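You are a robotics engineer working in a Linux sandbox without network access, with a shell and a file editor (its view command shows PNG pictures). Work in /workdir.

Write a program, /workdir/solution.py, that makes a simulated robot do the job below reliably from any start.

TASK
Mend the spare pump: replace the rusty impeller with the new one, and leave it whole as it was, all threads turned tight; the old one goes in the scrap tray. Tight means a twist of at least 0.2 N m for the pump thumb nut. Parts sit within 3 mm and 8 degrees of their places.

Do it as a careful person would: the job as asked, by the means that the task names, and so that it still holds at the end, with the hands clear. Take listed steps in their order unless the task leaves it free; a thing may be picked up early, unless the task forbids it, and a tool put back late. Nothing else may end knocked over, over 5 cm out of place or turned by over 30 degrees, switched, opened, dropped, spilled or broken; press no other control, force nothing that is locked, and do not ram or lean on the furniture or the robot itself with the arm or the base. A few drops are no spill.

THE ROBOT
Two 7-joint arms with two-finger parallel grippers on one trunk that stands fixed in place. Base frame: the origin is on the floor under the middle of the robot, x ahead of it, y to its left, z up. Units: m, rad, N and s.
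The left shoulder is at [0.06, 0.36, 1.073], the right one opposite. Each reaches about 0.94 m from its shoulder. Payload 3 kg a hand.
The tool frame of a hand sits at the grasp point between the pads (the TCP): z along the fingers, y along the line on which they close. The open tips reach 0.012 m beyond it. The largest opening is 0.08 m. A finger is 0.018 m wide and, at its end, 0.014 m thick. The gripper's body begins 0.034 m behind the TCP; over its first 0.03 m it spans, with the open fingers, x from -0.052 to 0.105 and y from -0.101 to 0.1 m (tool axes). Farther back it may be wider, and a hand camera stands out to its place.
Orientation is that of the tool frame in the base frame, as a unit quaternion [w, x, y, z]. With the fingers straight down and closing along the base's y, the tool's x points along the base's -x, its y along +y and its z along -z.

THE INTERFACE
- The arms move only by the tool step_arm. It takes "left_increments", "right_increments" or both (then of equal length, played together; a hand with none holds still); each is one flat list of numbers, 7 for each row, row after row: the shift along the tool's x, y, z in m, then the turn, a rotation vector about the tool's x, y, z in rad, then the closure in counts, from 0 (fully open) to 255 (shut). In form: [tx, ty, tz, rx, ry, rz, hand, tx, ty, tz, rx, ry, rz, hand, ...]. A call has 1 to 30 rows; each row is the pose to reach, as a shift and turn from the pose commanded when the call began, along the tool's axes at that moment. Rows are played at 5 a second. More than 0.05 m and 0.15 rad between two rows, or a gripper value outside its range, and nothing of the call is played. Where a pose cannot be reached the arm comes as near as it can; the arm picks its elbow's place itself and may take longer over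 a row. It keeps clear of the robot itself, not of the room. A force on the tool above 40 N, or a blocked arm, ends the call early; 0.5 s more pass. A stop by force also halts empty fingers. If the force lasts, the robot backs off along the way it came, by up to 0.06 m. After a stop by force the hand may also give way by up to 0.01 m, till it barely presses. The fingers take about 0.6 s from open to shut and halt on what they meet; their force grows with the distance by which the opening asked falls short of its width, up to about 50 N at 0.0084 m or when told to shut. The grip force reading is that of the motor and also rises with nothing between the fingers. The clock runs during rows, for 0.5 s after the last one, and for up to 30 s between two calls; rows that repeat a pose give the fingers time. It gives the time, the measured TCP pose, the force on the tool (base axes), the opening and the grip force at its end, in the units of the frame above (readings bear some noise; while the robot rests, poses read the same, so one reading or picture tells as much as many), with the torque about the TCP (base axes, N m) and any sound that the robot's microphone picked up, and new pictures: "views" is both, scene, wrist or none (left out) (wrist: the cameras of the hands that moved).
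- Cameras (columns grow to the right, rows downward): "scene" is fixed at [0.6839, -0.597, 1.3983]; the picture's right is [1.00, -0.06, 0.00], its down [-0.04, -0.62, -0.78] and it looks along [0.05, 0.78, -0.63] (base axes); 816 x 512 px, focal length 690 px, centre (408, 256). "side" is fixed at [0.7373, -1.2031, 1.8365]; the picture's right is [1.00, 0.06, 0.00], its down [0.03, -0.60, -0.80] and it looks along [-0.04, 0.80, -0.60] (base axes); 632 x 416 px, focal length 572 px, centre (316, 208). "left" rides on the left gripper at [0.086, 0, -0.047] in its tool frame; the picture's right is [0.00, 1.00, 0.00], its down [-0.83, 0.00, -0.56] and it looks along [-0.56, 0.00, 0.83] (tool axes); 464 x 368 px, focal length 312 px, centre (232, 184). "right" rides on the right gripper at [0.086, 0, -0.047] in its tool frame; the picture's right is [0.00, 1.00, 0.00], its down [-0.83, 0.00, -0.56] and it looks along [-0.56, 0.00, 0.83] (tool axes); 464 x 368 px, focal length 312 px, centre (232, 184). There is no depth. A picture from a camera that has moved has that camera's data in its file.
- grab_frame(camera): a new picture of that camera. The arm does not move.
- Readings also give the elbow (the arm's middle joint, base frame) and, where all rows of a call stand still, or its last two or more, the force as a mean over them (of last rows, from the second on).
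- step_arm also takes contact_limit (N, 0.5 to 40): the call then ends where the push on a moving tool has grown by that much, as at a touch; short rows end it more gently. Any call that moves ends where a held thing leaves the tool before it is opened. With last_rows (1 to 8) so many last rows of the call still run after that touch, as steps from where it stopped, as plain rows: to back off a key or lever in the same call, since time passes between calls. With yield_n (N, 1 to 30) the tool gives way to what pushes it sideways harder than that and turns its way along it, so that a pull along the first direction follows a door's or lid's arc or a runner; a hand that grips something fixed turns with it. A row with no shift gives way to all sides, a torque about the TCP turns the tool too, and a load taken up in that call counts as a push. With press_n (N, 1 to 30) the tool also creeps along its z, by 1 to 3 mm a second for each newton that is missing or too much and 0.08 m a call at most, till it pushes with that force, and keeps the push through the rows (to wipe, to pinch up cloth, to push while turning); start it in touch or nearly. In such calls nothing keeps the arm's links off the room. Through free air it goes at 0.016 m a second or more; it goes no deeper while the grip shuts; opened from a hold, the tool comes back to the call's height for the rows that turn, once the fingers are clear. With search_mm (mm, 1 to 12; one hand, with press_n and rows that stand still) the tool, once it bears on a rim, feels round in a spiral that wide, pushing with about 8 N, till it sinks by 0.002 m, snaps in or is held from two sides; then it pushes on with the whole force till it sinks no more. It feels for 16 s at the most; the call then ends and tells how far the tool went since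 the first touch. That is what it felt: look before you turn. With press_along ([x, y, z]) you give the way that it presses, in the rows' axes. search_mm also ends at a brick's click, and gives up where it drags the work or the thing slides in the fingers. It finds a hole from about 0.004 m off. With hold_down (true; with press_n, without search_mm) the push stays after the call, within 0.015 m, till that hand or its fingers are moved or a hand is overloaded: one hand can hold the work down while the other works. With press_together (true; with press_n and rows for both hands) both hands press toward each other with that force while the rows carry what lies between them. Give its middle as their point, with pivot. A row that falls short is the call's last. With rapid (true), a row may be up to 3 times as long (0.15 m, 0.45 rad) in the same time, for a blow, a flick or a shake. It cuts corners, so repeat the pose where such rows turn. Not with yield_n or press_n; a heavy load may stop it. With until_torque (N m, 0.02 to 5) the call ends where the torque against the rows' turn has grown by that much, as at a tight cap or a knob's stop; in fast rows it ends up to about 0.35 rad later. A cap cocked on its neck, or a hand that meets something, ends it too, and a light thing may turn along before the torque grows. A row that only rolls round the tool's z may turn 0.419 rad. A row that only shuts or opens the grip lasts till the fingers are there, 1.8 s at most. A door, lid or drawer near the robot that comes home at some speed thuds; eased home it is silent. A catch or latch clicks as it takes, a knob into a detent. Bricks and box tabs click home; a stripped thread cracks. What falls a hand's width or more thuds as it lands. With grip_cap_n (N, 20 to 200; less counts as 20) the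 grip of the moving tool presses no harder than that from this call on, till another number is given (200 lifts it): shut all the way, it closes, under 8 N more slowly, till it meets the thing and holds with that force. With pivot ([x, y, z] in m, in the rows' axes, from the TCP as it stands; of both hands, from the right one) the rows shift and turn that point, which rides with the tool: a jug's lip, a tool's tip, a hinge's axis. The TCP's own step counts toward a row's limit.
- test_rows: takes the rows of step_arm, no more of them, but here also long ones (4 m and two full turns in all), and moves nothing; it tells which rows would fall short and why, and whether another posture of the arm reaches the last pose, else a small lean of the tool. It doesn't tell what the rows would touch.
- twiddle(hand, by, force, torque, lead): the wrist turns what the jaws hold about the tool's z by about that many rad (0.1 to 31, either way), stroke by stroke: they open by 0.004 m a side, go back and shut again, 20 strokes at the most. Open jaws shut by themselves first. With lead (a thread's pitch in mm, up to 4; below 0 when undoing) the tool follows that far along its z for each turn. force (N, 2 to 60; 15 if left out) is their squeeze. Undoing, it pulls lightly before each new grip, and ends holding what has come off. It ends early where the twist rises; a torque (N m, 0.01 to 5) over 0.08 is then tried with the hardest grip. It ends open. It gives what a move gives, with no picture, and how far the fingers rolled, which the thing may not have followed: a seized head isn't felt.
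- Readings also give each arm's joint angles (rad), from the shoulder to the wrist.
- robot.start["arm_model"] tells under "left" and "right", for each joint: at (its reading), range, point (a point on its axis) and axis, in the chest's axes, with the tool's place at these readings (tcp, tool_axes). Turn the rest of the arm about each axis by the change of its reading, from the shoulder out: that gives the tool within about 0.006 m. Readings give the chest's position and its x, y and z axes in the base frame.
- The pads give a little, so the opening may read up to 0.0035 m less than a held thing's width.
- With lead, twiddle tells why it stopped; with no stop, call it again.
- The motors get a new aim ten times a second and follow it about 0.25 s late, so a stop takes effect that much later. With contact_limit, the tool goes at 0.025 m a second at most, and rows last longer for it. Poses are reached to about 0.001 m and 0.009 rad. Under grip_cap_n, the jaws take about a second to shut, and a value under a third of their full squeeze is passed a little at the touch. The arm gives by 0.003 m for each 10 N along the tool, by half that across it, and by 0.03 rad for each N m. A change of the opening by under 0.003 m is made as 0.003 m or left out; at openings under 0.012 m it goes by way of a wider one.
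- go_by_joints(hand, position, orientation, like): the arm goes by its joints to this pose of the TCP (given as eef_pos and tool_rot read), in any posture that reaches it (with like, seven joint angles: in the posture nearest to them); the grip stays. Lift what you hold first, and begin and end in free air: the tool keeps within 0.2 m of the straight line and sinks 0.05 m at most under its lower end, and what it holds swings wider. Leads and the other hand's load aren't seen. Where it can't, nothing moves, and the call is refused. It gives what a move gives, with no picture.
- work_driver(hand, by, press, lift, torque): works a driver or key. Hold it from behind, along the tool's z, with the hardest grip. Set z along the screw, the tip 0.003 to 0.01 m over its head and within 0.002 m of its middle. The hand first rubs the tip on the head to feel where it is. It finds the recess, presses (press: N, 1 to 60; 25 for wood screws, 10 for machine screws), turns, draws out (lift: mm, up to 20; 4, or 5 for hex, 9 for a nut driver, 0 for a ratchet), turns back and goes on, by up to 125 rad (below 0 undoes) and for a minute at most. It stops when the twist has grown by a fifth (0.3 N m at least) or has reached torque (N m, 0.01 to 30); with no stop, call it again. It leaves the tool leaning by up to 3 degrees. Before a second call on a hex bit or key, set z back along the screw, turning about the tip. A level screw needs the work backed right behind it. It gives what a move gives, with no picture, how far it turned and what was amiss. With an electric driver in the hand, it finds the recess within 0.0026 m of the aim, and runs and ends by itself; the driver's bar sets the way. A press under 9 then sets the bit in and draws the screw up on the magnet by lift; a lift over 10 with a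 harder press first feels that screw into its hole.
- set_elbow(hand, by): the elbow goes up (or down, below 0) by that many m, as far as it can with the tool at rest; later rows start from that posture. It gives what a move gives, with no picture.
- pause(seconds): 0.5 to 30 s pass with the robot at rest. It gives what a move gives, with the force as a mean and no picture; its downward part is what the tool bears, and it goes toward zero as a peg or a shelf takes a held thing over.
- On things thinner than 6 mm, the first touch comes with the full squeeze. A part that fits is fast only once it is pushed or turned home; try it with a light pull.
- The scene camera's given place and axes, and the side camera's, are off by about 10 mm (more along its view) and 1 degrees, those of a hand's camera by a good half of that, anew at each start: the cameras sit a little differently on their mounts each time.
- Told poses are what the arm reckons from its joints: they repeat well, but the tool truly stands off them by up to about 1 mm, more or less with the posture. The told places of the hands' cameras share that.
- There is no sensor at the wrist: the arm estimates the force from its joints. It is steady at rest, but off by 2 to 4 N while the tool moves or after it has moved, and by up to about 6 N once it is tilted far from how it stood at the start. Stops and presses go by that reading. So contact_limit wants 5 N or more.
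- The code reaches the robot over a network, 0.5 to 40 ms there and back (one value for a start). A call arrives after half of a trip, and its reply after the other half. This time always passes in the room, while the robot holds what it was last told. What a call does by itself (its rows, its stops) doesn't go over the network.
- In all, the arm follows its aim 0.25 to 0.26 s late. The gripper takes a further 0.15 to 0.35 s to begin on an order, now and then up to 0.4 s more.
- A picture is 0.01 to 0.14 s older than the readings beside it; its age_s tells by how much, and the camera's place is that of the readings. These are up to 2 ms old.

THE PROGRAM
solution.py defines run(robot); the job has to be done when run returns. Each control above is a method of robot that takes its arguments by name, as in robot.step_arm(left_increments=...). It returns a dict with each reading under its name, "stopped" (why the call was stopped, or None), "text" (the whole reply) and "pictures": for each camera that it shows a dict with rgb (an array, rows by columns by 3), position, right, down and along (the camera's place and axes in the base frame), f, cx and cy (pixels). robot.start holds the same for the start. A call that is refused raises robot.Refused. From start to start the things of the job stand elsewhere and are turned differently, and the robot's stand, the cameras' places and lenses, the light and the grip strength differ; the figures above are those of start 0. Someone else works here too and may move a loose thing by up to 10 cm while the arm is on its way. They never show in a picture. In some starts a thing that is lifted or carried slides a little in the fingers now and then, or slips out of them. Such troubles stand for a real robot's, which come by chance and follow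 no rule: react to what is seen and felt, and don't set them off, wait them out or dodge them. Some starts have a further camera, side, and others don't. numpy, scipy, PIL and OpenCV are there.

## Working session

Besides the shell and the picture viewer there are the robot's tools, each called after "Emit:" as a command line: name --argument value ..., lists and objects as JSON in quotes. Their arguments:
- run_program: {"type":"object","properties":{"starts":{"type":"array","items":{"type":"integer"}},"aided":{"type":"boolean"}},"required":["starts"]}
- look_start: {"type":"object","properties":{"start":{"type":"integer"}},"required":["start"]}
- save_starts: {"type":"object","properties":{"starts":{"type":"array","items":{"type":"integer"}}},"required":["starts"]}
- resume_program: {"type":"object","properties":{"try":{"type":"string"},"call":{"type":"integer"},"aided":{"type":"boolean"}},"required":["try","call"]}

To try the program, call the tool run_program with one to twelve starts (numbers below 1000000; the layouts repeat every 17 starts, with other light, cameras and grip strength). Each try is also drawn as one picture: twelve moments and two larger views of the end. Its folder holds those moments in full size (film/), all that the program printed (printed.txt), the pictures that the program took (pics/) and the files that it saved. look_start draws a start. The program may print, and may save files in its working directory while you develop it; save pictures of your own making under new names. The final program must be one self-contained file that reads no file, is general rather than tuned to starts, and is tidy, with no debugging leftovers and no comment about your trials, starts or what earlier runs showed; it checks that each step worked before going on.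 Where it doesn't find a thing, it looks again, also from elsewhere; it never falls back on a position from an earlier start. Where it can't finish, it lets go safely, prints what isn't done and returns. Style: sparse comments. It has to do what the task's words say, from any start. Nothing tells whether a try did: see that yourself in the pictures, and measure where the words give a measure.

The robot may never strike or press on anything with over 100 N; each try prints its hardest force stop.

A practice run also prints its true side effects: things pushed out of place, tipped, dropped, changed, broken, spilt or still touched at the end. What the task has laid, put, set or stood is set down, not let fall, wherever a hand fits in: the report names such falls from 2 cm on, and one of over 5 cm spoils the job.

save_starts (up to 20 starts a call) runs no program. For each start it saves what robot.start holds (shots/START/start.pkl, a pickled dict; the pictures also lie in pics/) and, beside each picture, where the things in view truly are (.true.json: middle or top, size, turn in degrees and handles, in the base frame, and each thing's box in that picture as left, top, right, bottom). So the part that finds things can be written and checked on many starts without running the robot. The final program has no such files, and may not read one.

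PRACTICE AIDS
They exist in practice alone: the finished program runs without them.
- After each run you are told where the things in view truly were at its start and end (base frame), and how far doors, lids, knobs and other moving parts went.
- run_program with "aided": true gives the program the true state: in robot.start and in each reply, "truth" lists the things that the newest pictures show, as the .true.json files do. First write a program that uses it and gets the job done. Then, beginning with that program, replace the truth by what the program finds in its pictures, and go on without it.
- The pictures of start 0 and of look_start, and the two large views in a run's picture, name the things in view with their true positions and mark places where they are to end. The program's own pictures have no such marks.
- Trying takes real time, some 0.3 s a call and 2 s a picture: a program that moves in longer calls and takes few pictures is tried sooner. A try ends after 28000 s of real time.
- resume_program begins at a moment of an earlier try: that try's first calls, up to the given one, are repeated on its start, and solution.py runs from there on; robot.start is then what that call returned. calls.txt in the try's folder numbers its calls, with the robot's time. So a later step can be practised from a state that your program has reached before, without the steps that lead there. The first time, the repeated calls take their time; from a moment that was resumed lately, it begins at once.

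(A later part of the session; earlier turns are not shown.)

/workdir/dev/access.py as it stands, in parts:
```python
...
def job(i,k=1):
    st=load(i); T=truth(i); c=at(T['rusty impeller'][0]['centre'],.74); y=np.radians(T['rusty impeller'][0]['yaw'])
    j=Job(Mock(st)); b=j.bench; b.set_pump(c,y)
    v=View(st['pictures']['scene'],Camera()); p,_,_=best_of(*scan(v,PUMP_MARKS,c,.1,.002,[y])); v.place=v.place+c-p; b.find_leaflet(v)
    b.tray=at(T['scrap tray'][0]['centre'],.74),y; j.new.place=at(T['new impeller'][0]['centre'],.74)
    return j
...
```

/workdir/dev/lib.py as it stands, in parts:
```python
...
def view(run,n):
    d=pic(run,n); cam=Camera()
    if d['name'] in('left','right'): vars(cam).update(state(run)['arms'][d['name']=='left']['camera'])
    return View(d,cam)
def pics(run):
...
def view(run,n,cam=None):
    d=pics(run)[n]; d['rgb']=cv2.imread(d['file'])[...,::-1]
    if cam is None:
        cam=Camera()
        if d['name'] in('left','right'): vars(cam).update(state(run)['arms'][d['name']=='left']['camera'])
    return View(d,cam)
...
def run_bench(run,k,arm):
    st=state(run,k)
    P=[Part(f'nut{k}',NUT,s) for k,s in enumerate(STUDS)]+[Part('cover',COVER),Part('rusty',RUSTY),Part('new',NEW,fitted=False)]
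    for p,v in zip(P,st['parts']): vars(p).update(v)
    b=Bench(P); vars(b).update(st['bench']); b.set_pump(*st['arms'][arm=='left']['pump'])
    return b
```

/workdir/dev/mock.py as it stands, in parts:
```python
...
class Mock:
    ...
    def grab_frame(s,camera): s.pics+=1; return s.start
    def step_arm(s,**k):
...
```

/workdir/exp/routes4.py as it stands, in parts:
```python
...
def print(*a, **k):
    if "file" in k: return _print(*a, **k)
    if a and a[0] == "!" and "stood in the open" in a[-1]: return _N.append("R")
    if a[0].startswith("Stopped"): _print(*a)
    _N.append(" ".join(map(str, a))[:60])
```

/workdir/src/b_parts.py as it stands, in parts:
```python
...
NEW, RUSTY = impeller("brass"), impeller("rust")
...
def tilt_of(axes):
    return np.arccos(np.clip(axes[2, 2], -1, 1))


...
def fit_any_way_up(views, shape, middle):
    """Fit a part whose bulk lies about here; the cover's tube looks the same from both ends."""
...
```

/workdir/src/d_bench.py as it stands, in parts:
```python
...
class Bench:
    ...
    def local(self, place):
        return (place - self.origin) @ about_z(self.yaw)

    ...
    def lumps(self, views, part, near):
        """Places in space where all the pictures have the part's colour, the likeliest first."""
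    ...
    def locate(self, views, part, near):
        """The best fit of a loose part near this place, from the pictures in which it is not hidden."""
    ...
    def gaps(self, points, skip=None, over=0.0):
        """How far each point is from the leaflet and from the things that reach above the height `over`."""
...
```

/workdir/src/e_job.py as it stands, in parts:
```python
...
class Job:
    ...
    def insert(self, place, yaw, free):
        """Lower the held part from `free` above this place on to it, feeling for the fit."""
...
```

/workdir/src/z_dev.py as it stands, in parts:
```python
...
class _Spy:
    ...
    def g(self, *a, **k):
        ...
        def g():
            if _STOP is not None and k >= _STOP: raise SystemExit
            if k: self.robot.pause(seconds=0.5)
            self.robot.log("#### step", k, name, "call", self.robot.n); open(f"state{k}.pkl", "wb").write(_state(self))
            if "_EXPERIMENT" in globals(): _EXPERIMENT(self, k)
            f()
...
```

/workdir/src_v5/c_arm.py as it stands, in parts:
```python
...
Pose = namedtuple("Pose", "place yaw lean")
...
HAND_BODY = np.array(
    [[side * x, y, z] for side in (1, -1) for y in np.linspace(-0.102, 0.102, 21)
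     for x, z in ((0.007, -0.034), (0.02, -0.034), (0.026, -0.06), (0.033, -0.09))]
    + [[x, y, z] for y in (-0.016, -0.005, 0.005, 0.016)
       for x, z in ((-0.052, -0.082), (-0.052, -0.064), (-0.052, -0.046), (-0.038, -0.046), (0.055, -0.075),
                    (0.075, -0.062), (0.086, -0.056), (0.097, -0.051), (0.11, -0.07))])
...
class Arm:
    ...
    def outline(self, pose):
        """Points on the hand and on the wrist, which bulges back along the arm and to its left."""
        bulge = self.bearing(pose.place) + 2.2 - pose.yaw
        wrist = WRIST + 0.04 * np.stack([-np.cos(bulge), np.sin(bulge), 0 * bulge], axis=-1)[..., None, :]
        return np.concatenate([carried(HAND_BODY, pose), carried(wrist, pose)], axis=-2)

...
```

View /workdir/tmp/m.png

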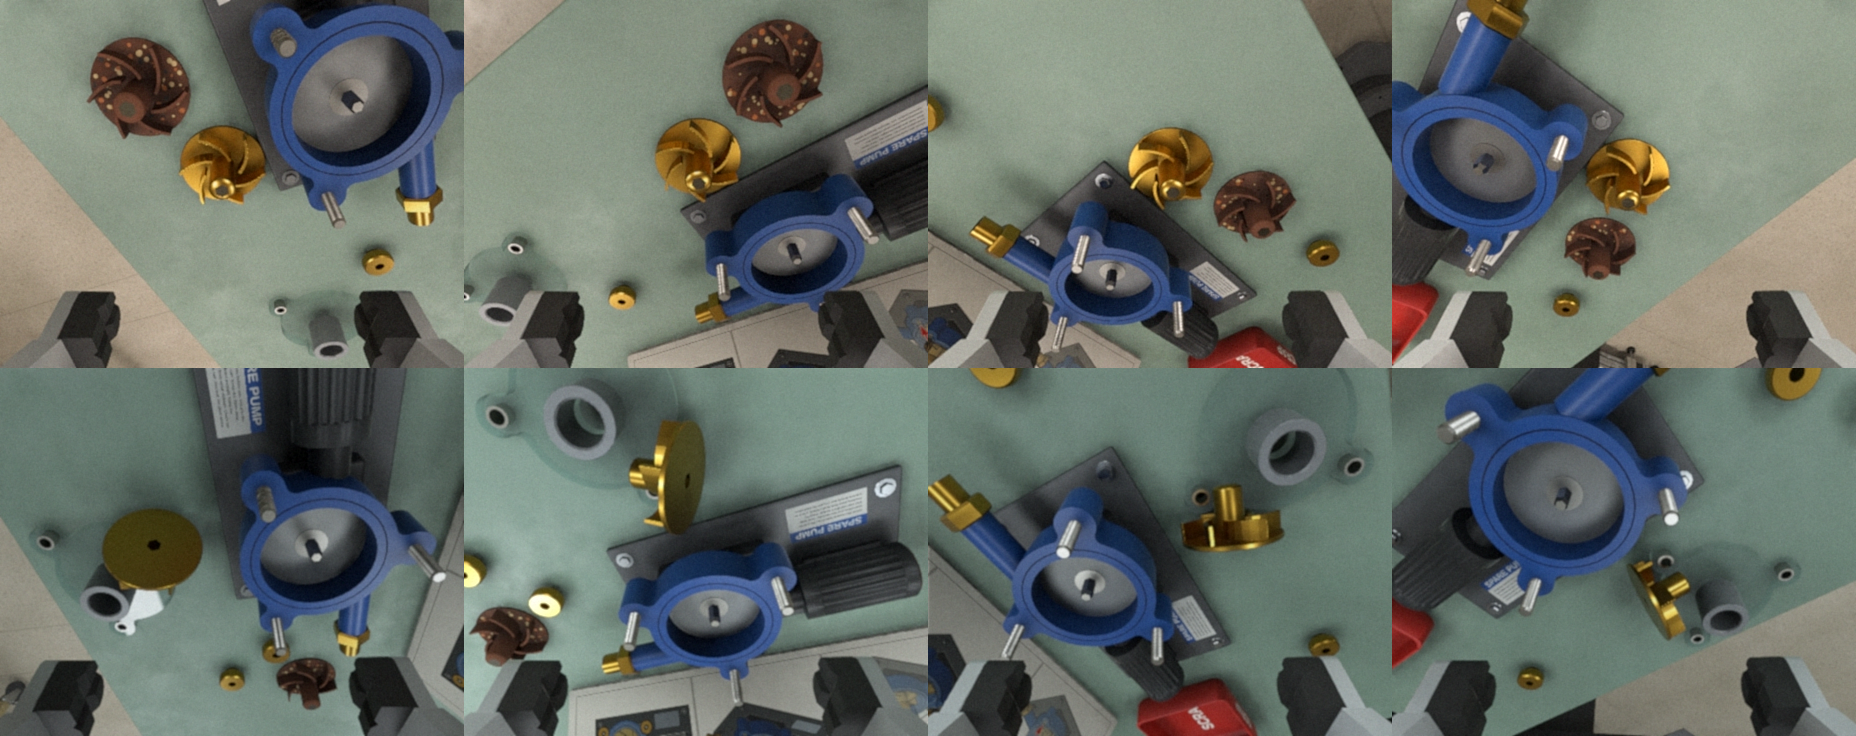

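```bash
cd /workdir && cat > tmp/v.py <<'EOF'
import sys; sys.path.insert(0,'dev')
from access import *
b=run_bench('036_start3',5,'right'); print([(p.name,b.local(p.place).round(3)) for p in b.parts])
V=[view('036_start3',n) for n in pics('036_start3') if 760<=n<=768][:4]
new=b.parts[5]; b.parts[3].place=np.array([.83,-.371,.739]); b.parts[4].fitted=False; b.parts[4].place=np.array([.58,-.192,.739])
f=b.locate(V,new,np.array([.646,-.214,.74])); print(f.quality,f.place,tilt_of(f.axes))
print([ (b.local(m)*1000).round() for m in b.lumps(V,new,np.array([.646,-.214,.74]))])
f=fit_any_way_up(V,NEW,np.array([.652,-.226,.748])); print(f.quality,f.place,tilt_of(f.axes))
j=job(6); b=j.bench=run_bench('036_start6',5,'right'); new=b.parts[5]; b.parts[3].place=np.array([.572,-.159,.74]); b.parts[4].place=None
for P in (Pose(np.array([.5782,-.0967,.7825]),np.radians(105),-.3),Pose(np.array([.579,-.0985,.7819]),np.radians(128),.32)):
    o=j.arm.outline(P); g=b.gaps(o,new); k=g.argsort()[:3]; print(g[k].round(4),(b.local(o[k])*1000).round(), HAND_BODY[k%len(HAND_BODY)])
EOF
python3 tmp/v.py;  grep -n "= see cover\|= circle" runs/036_start6/log.txt | awk -F: '$1<1110' | tail -8 | cut -c1-110
```

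```text
[('first thumb nut', array([ 0.18 ,  0.001, -0.   ])), ('second thumb nut', array([-0.13, -0.14,  0.  ])), ('third thumb nut', array([ 0.026, -0.088,  0.001])), ('cover', array([ 0.25 , -0.069, -0.   ])), ('rusty impeller', array([0.   , 0.   , 0.033])), ('new impeller', array([ 0.125, -0.083, -0.   ]))]
0.3125 [ 0.62714863 -0.20140941  0.77567956] 1.5448500785442587
[array([  38., -100.,   11.]), array([  6., -94.,  31.]), array([90., 42., 31.]), array([ 27., -64.,   6.]), array([ 42., -74.,  41.]), array([  52., -110.,   46.])]
0.745 [ 0.65134019 -0.22588357  0.73927314] 0.0018580344023692598
[0.0054 0.0056 0.0131] [[ 41. -29.  81.]
 [ 46. -21.  81.]
 [ 36. -38.  81.]] [[ 0.02   -0.0918 -0.034 ]
 [ 0.02   -0.102  -0.034 ]
 [ 0.02   -0.0816 -0.034 ]]
[0.0121 0.0139 0.0152] [[ 42. -29.  90.]
 [ 44. -19.  90.]
 [ 41. -40.  90.]] [[ 0.026  -0.0816 -0.06  ]
 [ 0.026  -0.0918 -0.06  ]
 [ 0.026  -0.0714 -0.06  ]]
919:= see cover True [ 0.6311 -0.2032  0.7399] y-50.4 t0 T[ 0.  -0.3  0.1] y-170.0 t0 [(0.67, [-0.1, -0.0, -0.
943:= circle 0.75 [ 0.5645 -0.0674  0.763 ] t29 T[-0.1 -0.2 -2.5] y174.0 t28
967:= see cover True [ 0.6327 -0.2015  0.7398] y-63.5 t0 T[0.1 0.2 0.2] y176.0 t0 [(0.72, [-0.0, -0.0, -0.0])]
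971:= see cover True [ 0.6327 -0.2012  0.7398] y-63.5 t0 T[ 0.1 -0.1  0.2] y176.0 t0 [(0.66, [-0.2, -0.0, -0.0
995:= circle 0.87 [ 0.6056 -0.0169  0.789 ] t18 T[-0.1  0.1  0.9] y-167.0 t17
1018:= see cover True [ 0.5772 -0.1443  0.74  ] y-26.1 t0 T[-0.2  0.1 -0. ] y-146.0 t0 [(0.67, [0.0, 0.1, 0.0]
1049:= circle 0.63 [ 0.5738 -0.081   0.7477] t14 T[ 0.1 -0.9 -0.2] y-105.0 t13
1100:= circle 0.44 [ 0.5773 -0.0958  0.7718] t110 T[ 0.3 -0.1 -0.5] y24.0 t111
```

```bash
cd /workdir && cat > solution.py <<'EOF'
import numpy as np
def run(robot):
    for c in ("right","scene"): robot.grab_frame(camera=c)
    for k in range(3):
        r=robot.step_arm(right_increments=[0.0006,0,0.002,0,0,0,0]*3)
        print(r["right_eef_pos"],r["right_ft_force"],r["right_moment"],r["stopped"])
    for c in ("right","scene"): robot.grab_frame(camera=c)
EOF
grep -n "^77[0-3] " runs/036_start6/calls.txt
```

```text
770:770 1273.6 s step_arm
771:771 1274.6 s step_arm
772:772 1275.7 s step_arm
773:773 1277.0 s step_arm
```

Emit:
resume_program --try "036_start6" --call 772 --aided true

```text
start 6: the program ran to its end; ended at 1279 s after 7 calls; force stops 0; side effects: none; picture: runs/037_start6/film.png
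truly, at the start (base frame, m): new impeller middle [0.49, -0.065, 0.758], turned -80.0 degrees; clear pump cover middle [0.669, -0.024, 0.812], turned -45.0 degrees; pump thumb nut middle [0.702, 0.009, 0.809], turned -45.0 degrees; pump thumb nut middle [0.605, -0.017, 0.809], turned -45.0 degrees; pump thumb nut middle [0.676, -0.088, 0.809], turned -45.0 degrees; rusty impeller middle [0.661, -0.032, 0.791], turned -45.0 degrees; scrap top [0.495, 0.17, 0.744], turned -45.0 degrees; scrap tray middle [0.495, 0.17, 0.755], turned -45.0 degrees; leaflet middle [0.802, 0.12, 0.873], turned -47.0 degrees
truly, at the end (base frame, m): new impeller middle [0.585, -0.111, 0.765], turned 24.0 degrees; clear pump cover middle [0.577, -0.168, 0.76], turned -151.0 degrees; pump thumb nut middle [0.738, -0.152, 0.748], turned 30.0 degrees; pump thumb nut middle [0.429, 0.004, 0.748], turned 98.0 degrees; pump thumb nut middle [0.732, -0.216, 0.748], turned 123.0 degrees; rusty impeller middle [0.803, -0.174, 0.758], turned -82.0 degrees; scrap top [0.495, 0.17, 0.744], turned -45.0 degrees; scrap tray middle [0.495, 0.17, 0.755], turned -45.0 degrees; leaflet middle [0.802, 0.12, 0.873], turned -47.0 degrees
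[0.5778, -0.098, 0.7813] [-1.1, 0.6, 1.6] [-0.14, -0.03, -0.08] None
[0.5782, -0.0986, 0.7806] [-2.0, 0.2, 3.5] [-0.03, -0.21, 0.05] None
[0.5788, -0.0992, 0.7797] [-3.2, -0.4, 5.8] [0.02, -0.42, 0.02] None
```

```bash
cd /workdir && ls && wc -l src/*.py && cat src/d_bench.py
```

```text
build.py
dev
exp
lg.sh
mont.py
pics
pr.sh
runs
shots
solution.py
src
src_v1
src_v2
src_v3
src_v4
src_v5
start0
tmp
util.py
  236 src/a_view.py
  185 src/b_parts.py
  164 src/c_arm.py
  257 src/d_bench.py
  752 src/e_job.py
  122 src/z_dev.py
 1716 total


YAWS = np.radians(np.arange(-270, 271, 7.5))
LEANS = (0.0, 0.08, 0.16, 0.24, 0.32, -0.15, -0.3, -0.5)
STEEP_LEANS = (-0.68, -0.8, -0.9, -1.0, 0.46, 0.61, 0.75)
WORK_SPAN = 0.42
CELL = 0.01
GRID = flat_grid(np.arange(-0.5, 0.5, CELL), np.arange(-0.4, 0.3, CELL))


class Part:
    def __init__(self, name, shape, home=(0.0, 0.0), fitted=True):
        self.name, self.shape, self.fitted = name, shape, fitted
        self.home = at(home, shape.seat)
        self.place, self.axes = None, np.eye(3)

    @property
    def askew(self):
        return tilt_of(self.axes) > 0.14

    @property
    def middle(self):
        return self.place + self.shape.core[1] * self.axes[:, 2]

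    @property
    def foot(self):
        return self.place[2] + (self.shape.bulk @ self.axes[2]).min()

    @property
    def crown(self):
        return self.place[2] + (self.shape.bulk @ self.axes[2]).max()

    def columns(self):
        """Tops and radii of upright cylinders that hold the part."""
        axis = self.axes[:, 2]
        columns = [(self.place + top * axis + (radius * np.hypot(*axis[:2]) + top * max(0, -axis[2])) * UP, radius)
                   for radius, top in self.shape.tiers]
        if self.fitted and self.shape is COVER:
            (plate, _), inlet = columns
            return [(plate + stud, 0.011) for stud in STUDS @ self.axes.T] + [(plate, 0.052), inlet]
        return columns

    def note(self, found):
        """Take over a fit, in the one of its like-looking turns that is nearest to the turn known."""
        axes = found.axes if tilt_of(found.axes) > 0.07 else about_z(yaw_of(found.axes))
        turn = yaw_of(axes.T @ self.axes)
        self.place, self.axes = found.place, axes @ about_z(turn - wrap(turn, self.shape.period or PI))

    def grasp(self, yaws, lean, lift=0.0):
        """Poses in which the fingers fit on the part, how far each is from square on it, and the widths they meet."""
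        axes, axis = tool_axes(yaws, lean), self.axes[:, 2]
        skew, widths = abs(axes[..., 1] @ axis), np.full(np.shape(yaws), self.shape.width)
        if self.shape is NUT:
            tips = 0.012 * np.cos(lean) + 0.009 * abs(np.sin(lean)) + (0.0012 if self.askew else 0.0035)
            place = at(self.middle, max(self.middle[2], self.foot + tips + lift * (axis[2] > -0.5)))
            skew, widths = np.minimum(skew, np.sqrt(abs(1 - skew ** 2))), np.where(skew > 0.7, 0.015, widths)
        elif axis[2] > 0:
            place = self.place + (self.shape.grip + 0.003 * min(1.0, 2 * abs(lean))) * axis
        else:
            place, widths = self.place + 0.002 * axis - 0.004 * axes[..., 2], widths * 0 + 2 * self.shape.tiers[0][0]
        return Pose(place + 0 * axes[..., 2], yaws, lean), skew, widths


class Bench:
    """Where things stand, and where the hand has room."""

    def __init__(self, parts):
        self.parts = parts
        self.origin = self.yaw = self.tray = self.leaflet = None
        self.bare = np.zeros(GRID.shape[:2], bool)
        self.taken = []

    @property
    def top(self):
        return self.origin[2]

    def spot(self, local):
        return self.origin + np.asarray(local) @ about_z(self.yaw).T

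    def local(self, place):
        return (place - self.origin) @ about_z(self.yaw)

    def set_pump(self, origin, yaw):
        self.origin, self.yaw = origin, yaw
        for part in self.parts:
            if part.fitted:
                part.place, part.axes = self.spot(part.home), about_z(yaw)

    def chart(self, view):
        self.bare |= view.sample("green", view.project(self.spot(GRID)), 0.0) > 0.6

    def find_leaflet(self, view):
        """The leaflet leans back from a line behind the pump."""
        ys = np.arange(0.07, 0.3, 0.003)
        strip = np.stack(np.meshgrid(np.linspace(-0.15, 0.15, 31), ys, [0.0]), axis=-1)[:, :, 0]
        pixels = view.project(self.spot(strip))
        pale, green = (view.sample(kind, pixels, 0.0).mean(axis=1) for kind in ("pale", "green"))
        self.leaflet = ys[np.argmin(np.cumsum(pale - 0.5 * green - 0.05))]

    def decoys(self, part):
        """Middles and radii of the other things that have this part's colour."""
        colour = part.shape.marks[0][0]
        others = [p for p in self.parts if p is not part and p.place is not None and p.shape.marks[0][0] == colour]
        outlet = [(self.spot([0.098, 0.03, 0.04]), 0.016)] if colour == "brass" else []
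        return [(p.middle, p.shape.core[0] + 0.003) for p in others] + outlet

    def lumps(self, views, part, near):
        """Places in space where all the pictures have the part's colour, the likeliest first."""
        colour, radius = part.shape.marks[0][0], part.shape.core[0]
        marks = [(colour, ring(0.65 * radius, 0, 10), 1.0), (colour, ring(1.7 * radius, 0, 14), -0.5)]
        layers = [[scan(view, marks, at(near, self.top + height), 0.15, 0.003) for view in views]
                  for height in np.arange(0.006, 0.115, 0.005)]
        places = np.vstack([layer[0][0] for layer in layers])
        scores = np.concatenate([np.mean([scores for _, scores, _ in layer], axis=0) for layer in layers])
        scores[self.gaps(places, part, np.inf) < 0.004] = 0
        for middle, size in self.decoys(part):
            scores[np.linalg.norm(places - middle, axis=1) < size] = 0
        return peaks(places, scores - 0.3, 1.5 * radius, 6)

    def hiding(self, view, points, skip):
        """How much of each point's line of sight is taken up by known things."""
        rays = np.arange(0.004, 0.12, 0.003)[:, None, None] * unit(view.place - points)
        return (self.gaps(points + rays, skip) < 0.002).sum(axis=0)

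    def is_clear(self, view, spot, held):
        """Whether the picture shows nothing in the way at this spot; notes what is."""
        radius = held.shape.tiers[0][0] + 0.015
        points = spot + rings(*[(r, 0.008) for r in np.arange(0.005, radius, 0.005)], count=40)
        shown = (self.hiding(view, points, held) == 0) & (view.passes(points, held.middle) > held.shape.core[0] + 0.012)
        taken = points[shown & (sum(view.sample(kind, view.project(points), 0.0) for kind in ("brass", "red")) > 0.6)]
        if len(taken) > 6:
            self.taken.append((taken.mean(axis=0), 0.045))
        return len(taken) <= 6

    def locate(self, views, part, near):
        """The best fit of a loose part near this place, from the pictures in which it is not hidden."""
        fits = [Fit(None, None, 0.0)]
        for middle in self.lumps(views, part, near):
            hidden = np.array([self.hiding(view, middle[None], part)[0] for view in views])
            clear = [view for view, depth in zip(views, hidden) if depth <= max(np.sort(hidden)[1], hidden.min() + 3)]
            found = fit_any_way_up(clear, part.shape, middle)
            if part.shape.period and tilt_of(found.axes) < 0.14:
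                found = found._replace(axes=best_turn(clear, part.shape, found.place, found.axes))
            middle = found.place + part.shape.core[1] * found.axes[:, 2]
            if all(np.linalg.norm(middle - other) > 0.7 * radius for other, radius in self.decoys(part)):
                fits.append(found._replace(quality=found.quality - 0.05 * (len(clear) < 3)))
        return best_fit(fits)

    def blocks(self, skip):
        beyond = [(side * (WORK_SPAN + 0.5), 0, 0.5, 0.3, 0, 0.1) for side in (1, -1)]
        groups = [(self.origin, self.yaw, PUMP_BLOCKS + beyond)] + ([(*self.tray, TRAY_BLOCKS)] if self.tray else [])
        blocks = [(*(middle + about_z(yaw) @ [x, y, 0])[:2], yaw, *size, self.top + top)
                  for middle, yaw, group in groups for x, y, *size, top in group]
        for part in self.parts:
            if part is not skip and part.place is not None:
                blocks += [(*top[:2], 0, 0, 0, radius, top[2]) for top, radius in part.columns()]
        return blocks

    def gaps(self, points, skip=None, over=0.0):
        """How far each point is from the leaflet and from the things that reach above the height `over`."""
        x, y, z = np.moveaxis(points, -1, 0)
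        height = z - self.top
        gaps = np.maximum(0.9 * ((self.leaflet or 0.08) - self.local(points)[..., 1]) + 0.44 * height, height - 0.28)
        for bx, by, yaw, length, width, radius, top in self.blocks(skip):
            if top > over:
                c, s = np.cos(yaw), np.sin(yaw)
                ahead, aside = abs(c * (x - bx) + s * (y - by)) - length, abs(c * (y - by) - s * (x - bx)) - width
                flat = np.hypot(ahead.clip(0), aside.clip(0)) - radius
                gaps = np.minimum(gaps, np.hypot(flat.clip(0), (z - top).clip(0)))
        return gaps

    def room(self, arm, pose, part, opening=None):
        """The hand's clearance as it takes or leaves the part in these poses; with an opening, its fingers' too."""
        body = arm.outline(pose)
        room = self.gaps(body, part).min(axis=-1)
        if opening is not None:
            fingers = carried(finger_points(opening), pose)
            room = np.minimum(room, 0.003 + self.gaps(fingers, part, fingers[..., 2].min() + 0.001).min(axis=-1))
        return room * (body[..., 2].min(axis=-1) > self.top + 0.0003)

    def effort(self, arm, pose, part, opening=None):
        within = arm.reaches(pose)
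        room = self.room(arm, pose, part, opening) if within.any() else 0.0 * within
        effort = 0.1 * abs(pose.yaw - arm.bearing(pose.place)) + 40 * (0.025 - room).clip(0)
        effort += (0.3 if part.askew else 2) * abs(pose.lean)
        return np.where(within & (room > 0.004), effort + 0.1 * ~arm.reaches(pose, 0.01), np.inf)

    def free_spots(self, part, keep=None):
        """Bare places on the bench, each with how much it lacks of the room that the part would like."""
        places = self.spot(GRID)
        gaps = self.gaps(places, part)
        if self.tray:
            gaps = np.minimum(gaps, np.linalg.norm(places - self.tray[0], axis=-1) - 0.06)
        explained = (gaps < 0.035) & ndimage.binary_closing(self.bare | (gaps <= 0), iterations=3)
        known = ndimage.median_filter(self.bare | explained, 3)
        edge = ndimage.distance_transform_edt(np.pad(known, 1))[1:-1, 1:-1] * CELL
        for place, size in self.taken + ([keep] if keep else []):
            gaps = np.minimum(gaps, np.linalg.norm(places - place, axis=-1) - size)
        radius = part.shape.tiers[0][0]
        lack = (max(radius + 0.015, 0.05) - gaps).clip(0) + (0.09 - edge).clip(0) + 0.3 * GRID[..., 1].clip(0)
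        lack += 0.2 * part.askew * ((0.17 - edge).clip(0) + (0.12 - gaps).clip(0))
        usable = (gaps > radius + 0.008) & (edge > 0.04)
        return places[usable], lack[usable]

    def ways_out(self, part):
        """Shifts along which the part can slide on the bench, and how open it is where each ends."""
        shifts = rings((0.025, 0), (0.05, 0), (0.09, 0), (0.14, 0), count=24)
        foot = at(part.middle, part.foot + 0.002)
        ways = foot + np.linspace(0.1, 1, 10)[:, None, None] * shifts
        snug = min(part.shape.tiers[0][0], self.gaps(foot, part, foot[2])) - 0.001
        shifts = shifts[self.gaps(ways, part, foot[2]).min(axis=0) > snug]
        return shifts, self.gaps(at(foot, self.top + 0.045) + shifts, part).clip(0, 0.045)

    def crossing(self, part, start, goals):
        """How much of the straight way to each goal leads over other things."""
        ways = at(start, self.top) - goals
        over = self.gaps(goals + np.linspace(0, 1, 40)[:, None, None] * ways, part) < 0.012
        return over.mean(axis=0) * np.linalg.norm(ways, axis=1)

    def detour(self, part, start, goal):
        """The corners of a way round the motor, outlet and studs, off which the part would roll far if it fell."""
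        def by(corners):
            turns = np.linspace(start[1:], goal[1:], len(corners) + 2)[1:-1]
            return [start, *(Pose(at(self.spot(c), start.place[2]), *turn) for c, turn in zip(corners, turns)), goal]

        def risk(poses):
            places = self.local(np.array([pose.place for pose in along(poses, 0.01, np.inf)]))
            over = apart(places.T[..., None], BUMPS.T).min(axis=1) < part.shape.tiers[0][0] + 0.02
            return len(places) + 6 * over.sum()

        return min((by(corners) for count in range(3) for corners in permutations(PUMP_FRONT, count)), key=risk)

    def way(self, arm, start, goal, points, held):
        """Poses within reach that pass low over what stands between, and over loose parts wherever they may be."""
        loose = [p for p in self.parts if not (p.fitted or p is held or p.shape is RUSTY)]
        floor = self.top + 0.005 + max([0.01] + [p.shape.tiers[-1][1] for p in loose])
        poses = [start] + along(self.detour(held, start, goal) if held else [start, goal], 0.012, 0.1)
        places, yaws, leans = (np.array(column) for column in zip(*poses))
        heights = places[:, 2]
        if held:
            heights[1:-1] = heights.min()
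        direct = heights.copy()
        for _ in range(120):
            poses = Pose(places, yaws, leans)
            swept = np.concatenate([arm.outline(poses), carried(points, poses)], axis=1)
            tight = self.gaps(swept, held).min(axis=1) < (0.011 if held else 0.02)
            tight |= swept[..., 2].min(axis=1) < floor
            beyond = np.pad(arm.overreach(poses, 0.0)[1:-1], 1)
            if not (tight.any() or beyond.any()):
                break
            heights[tight] += 0.004
            places -= 0.004 * beyond[:, None] * heading(arm.bearing(places))
        heights[:] = np.maximum(heights, ndimage.maximum_filter1d(heights * (heights > direct), 3))
        heights[:] = np.minimum(np.maximum.accumulate(heights), np.maximum.accumulate(heights[::-1])[::-1])
        for i, j in combinations(range(0 if held else len(heights)), 2):
            heights[i:j + 1] = np.maximum(heights[i:j + 1], np.linspace(heights[i], heights[j], j - i + 1))
        return [Pose(*p) for p in zip(places, yaws, leans)]
```

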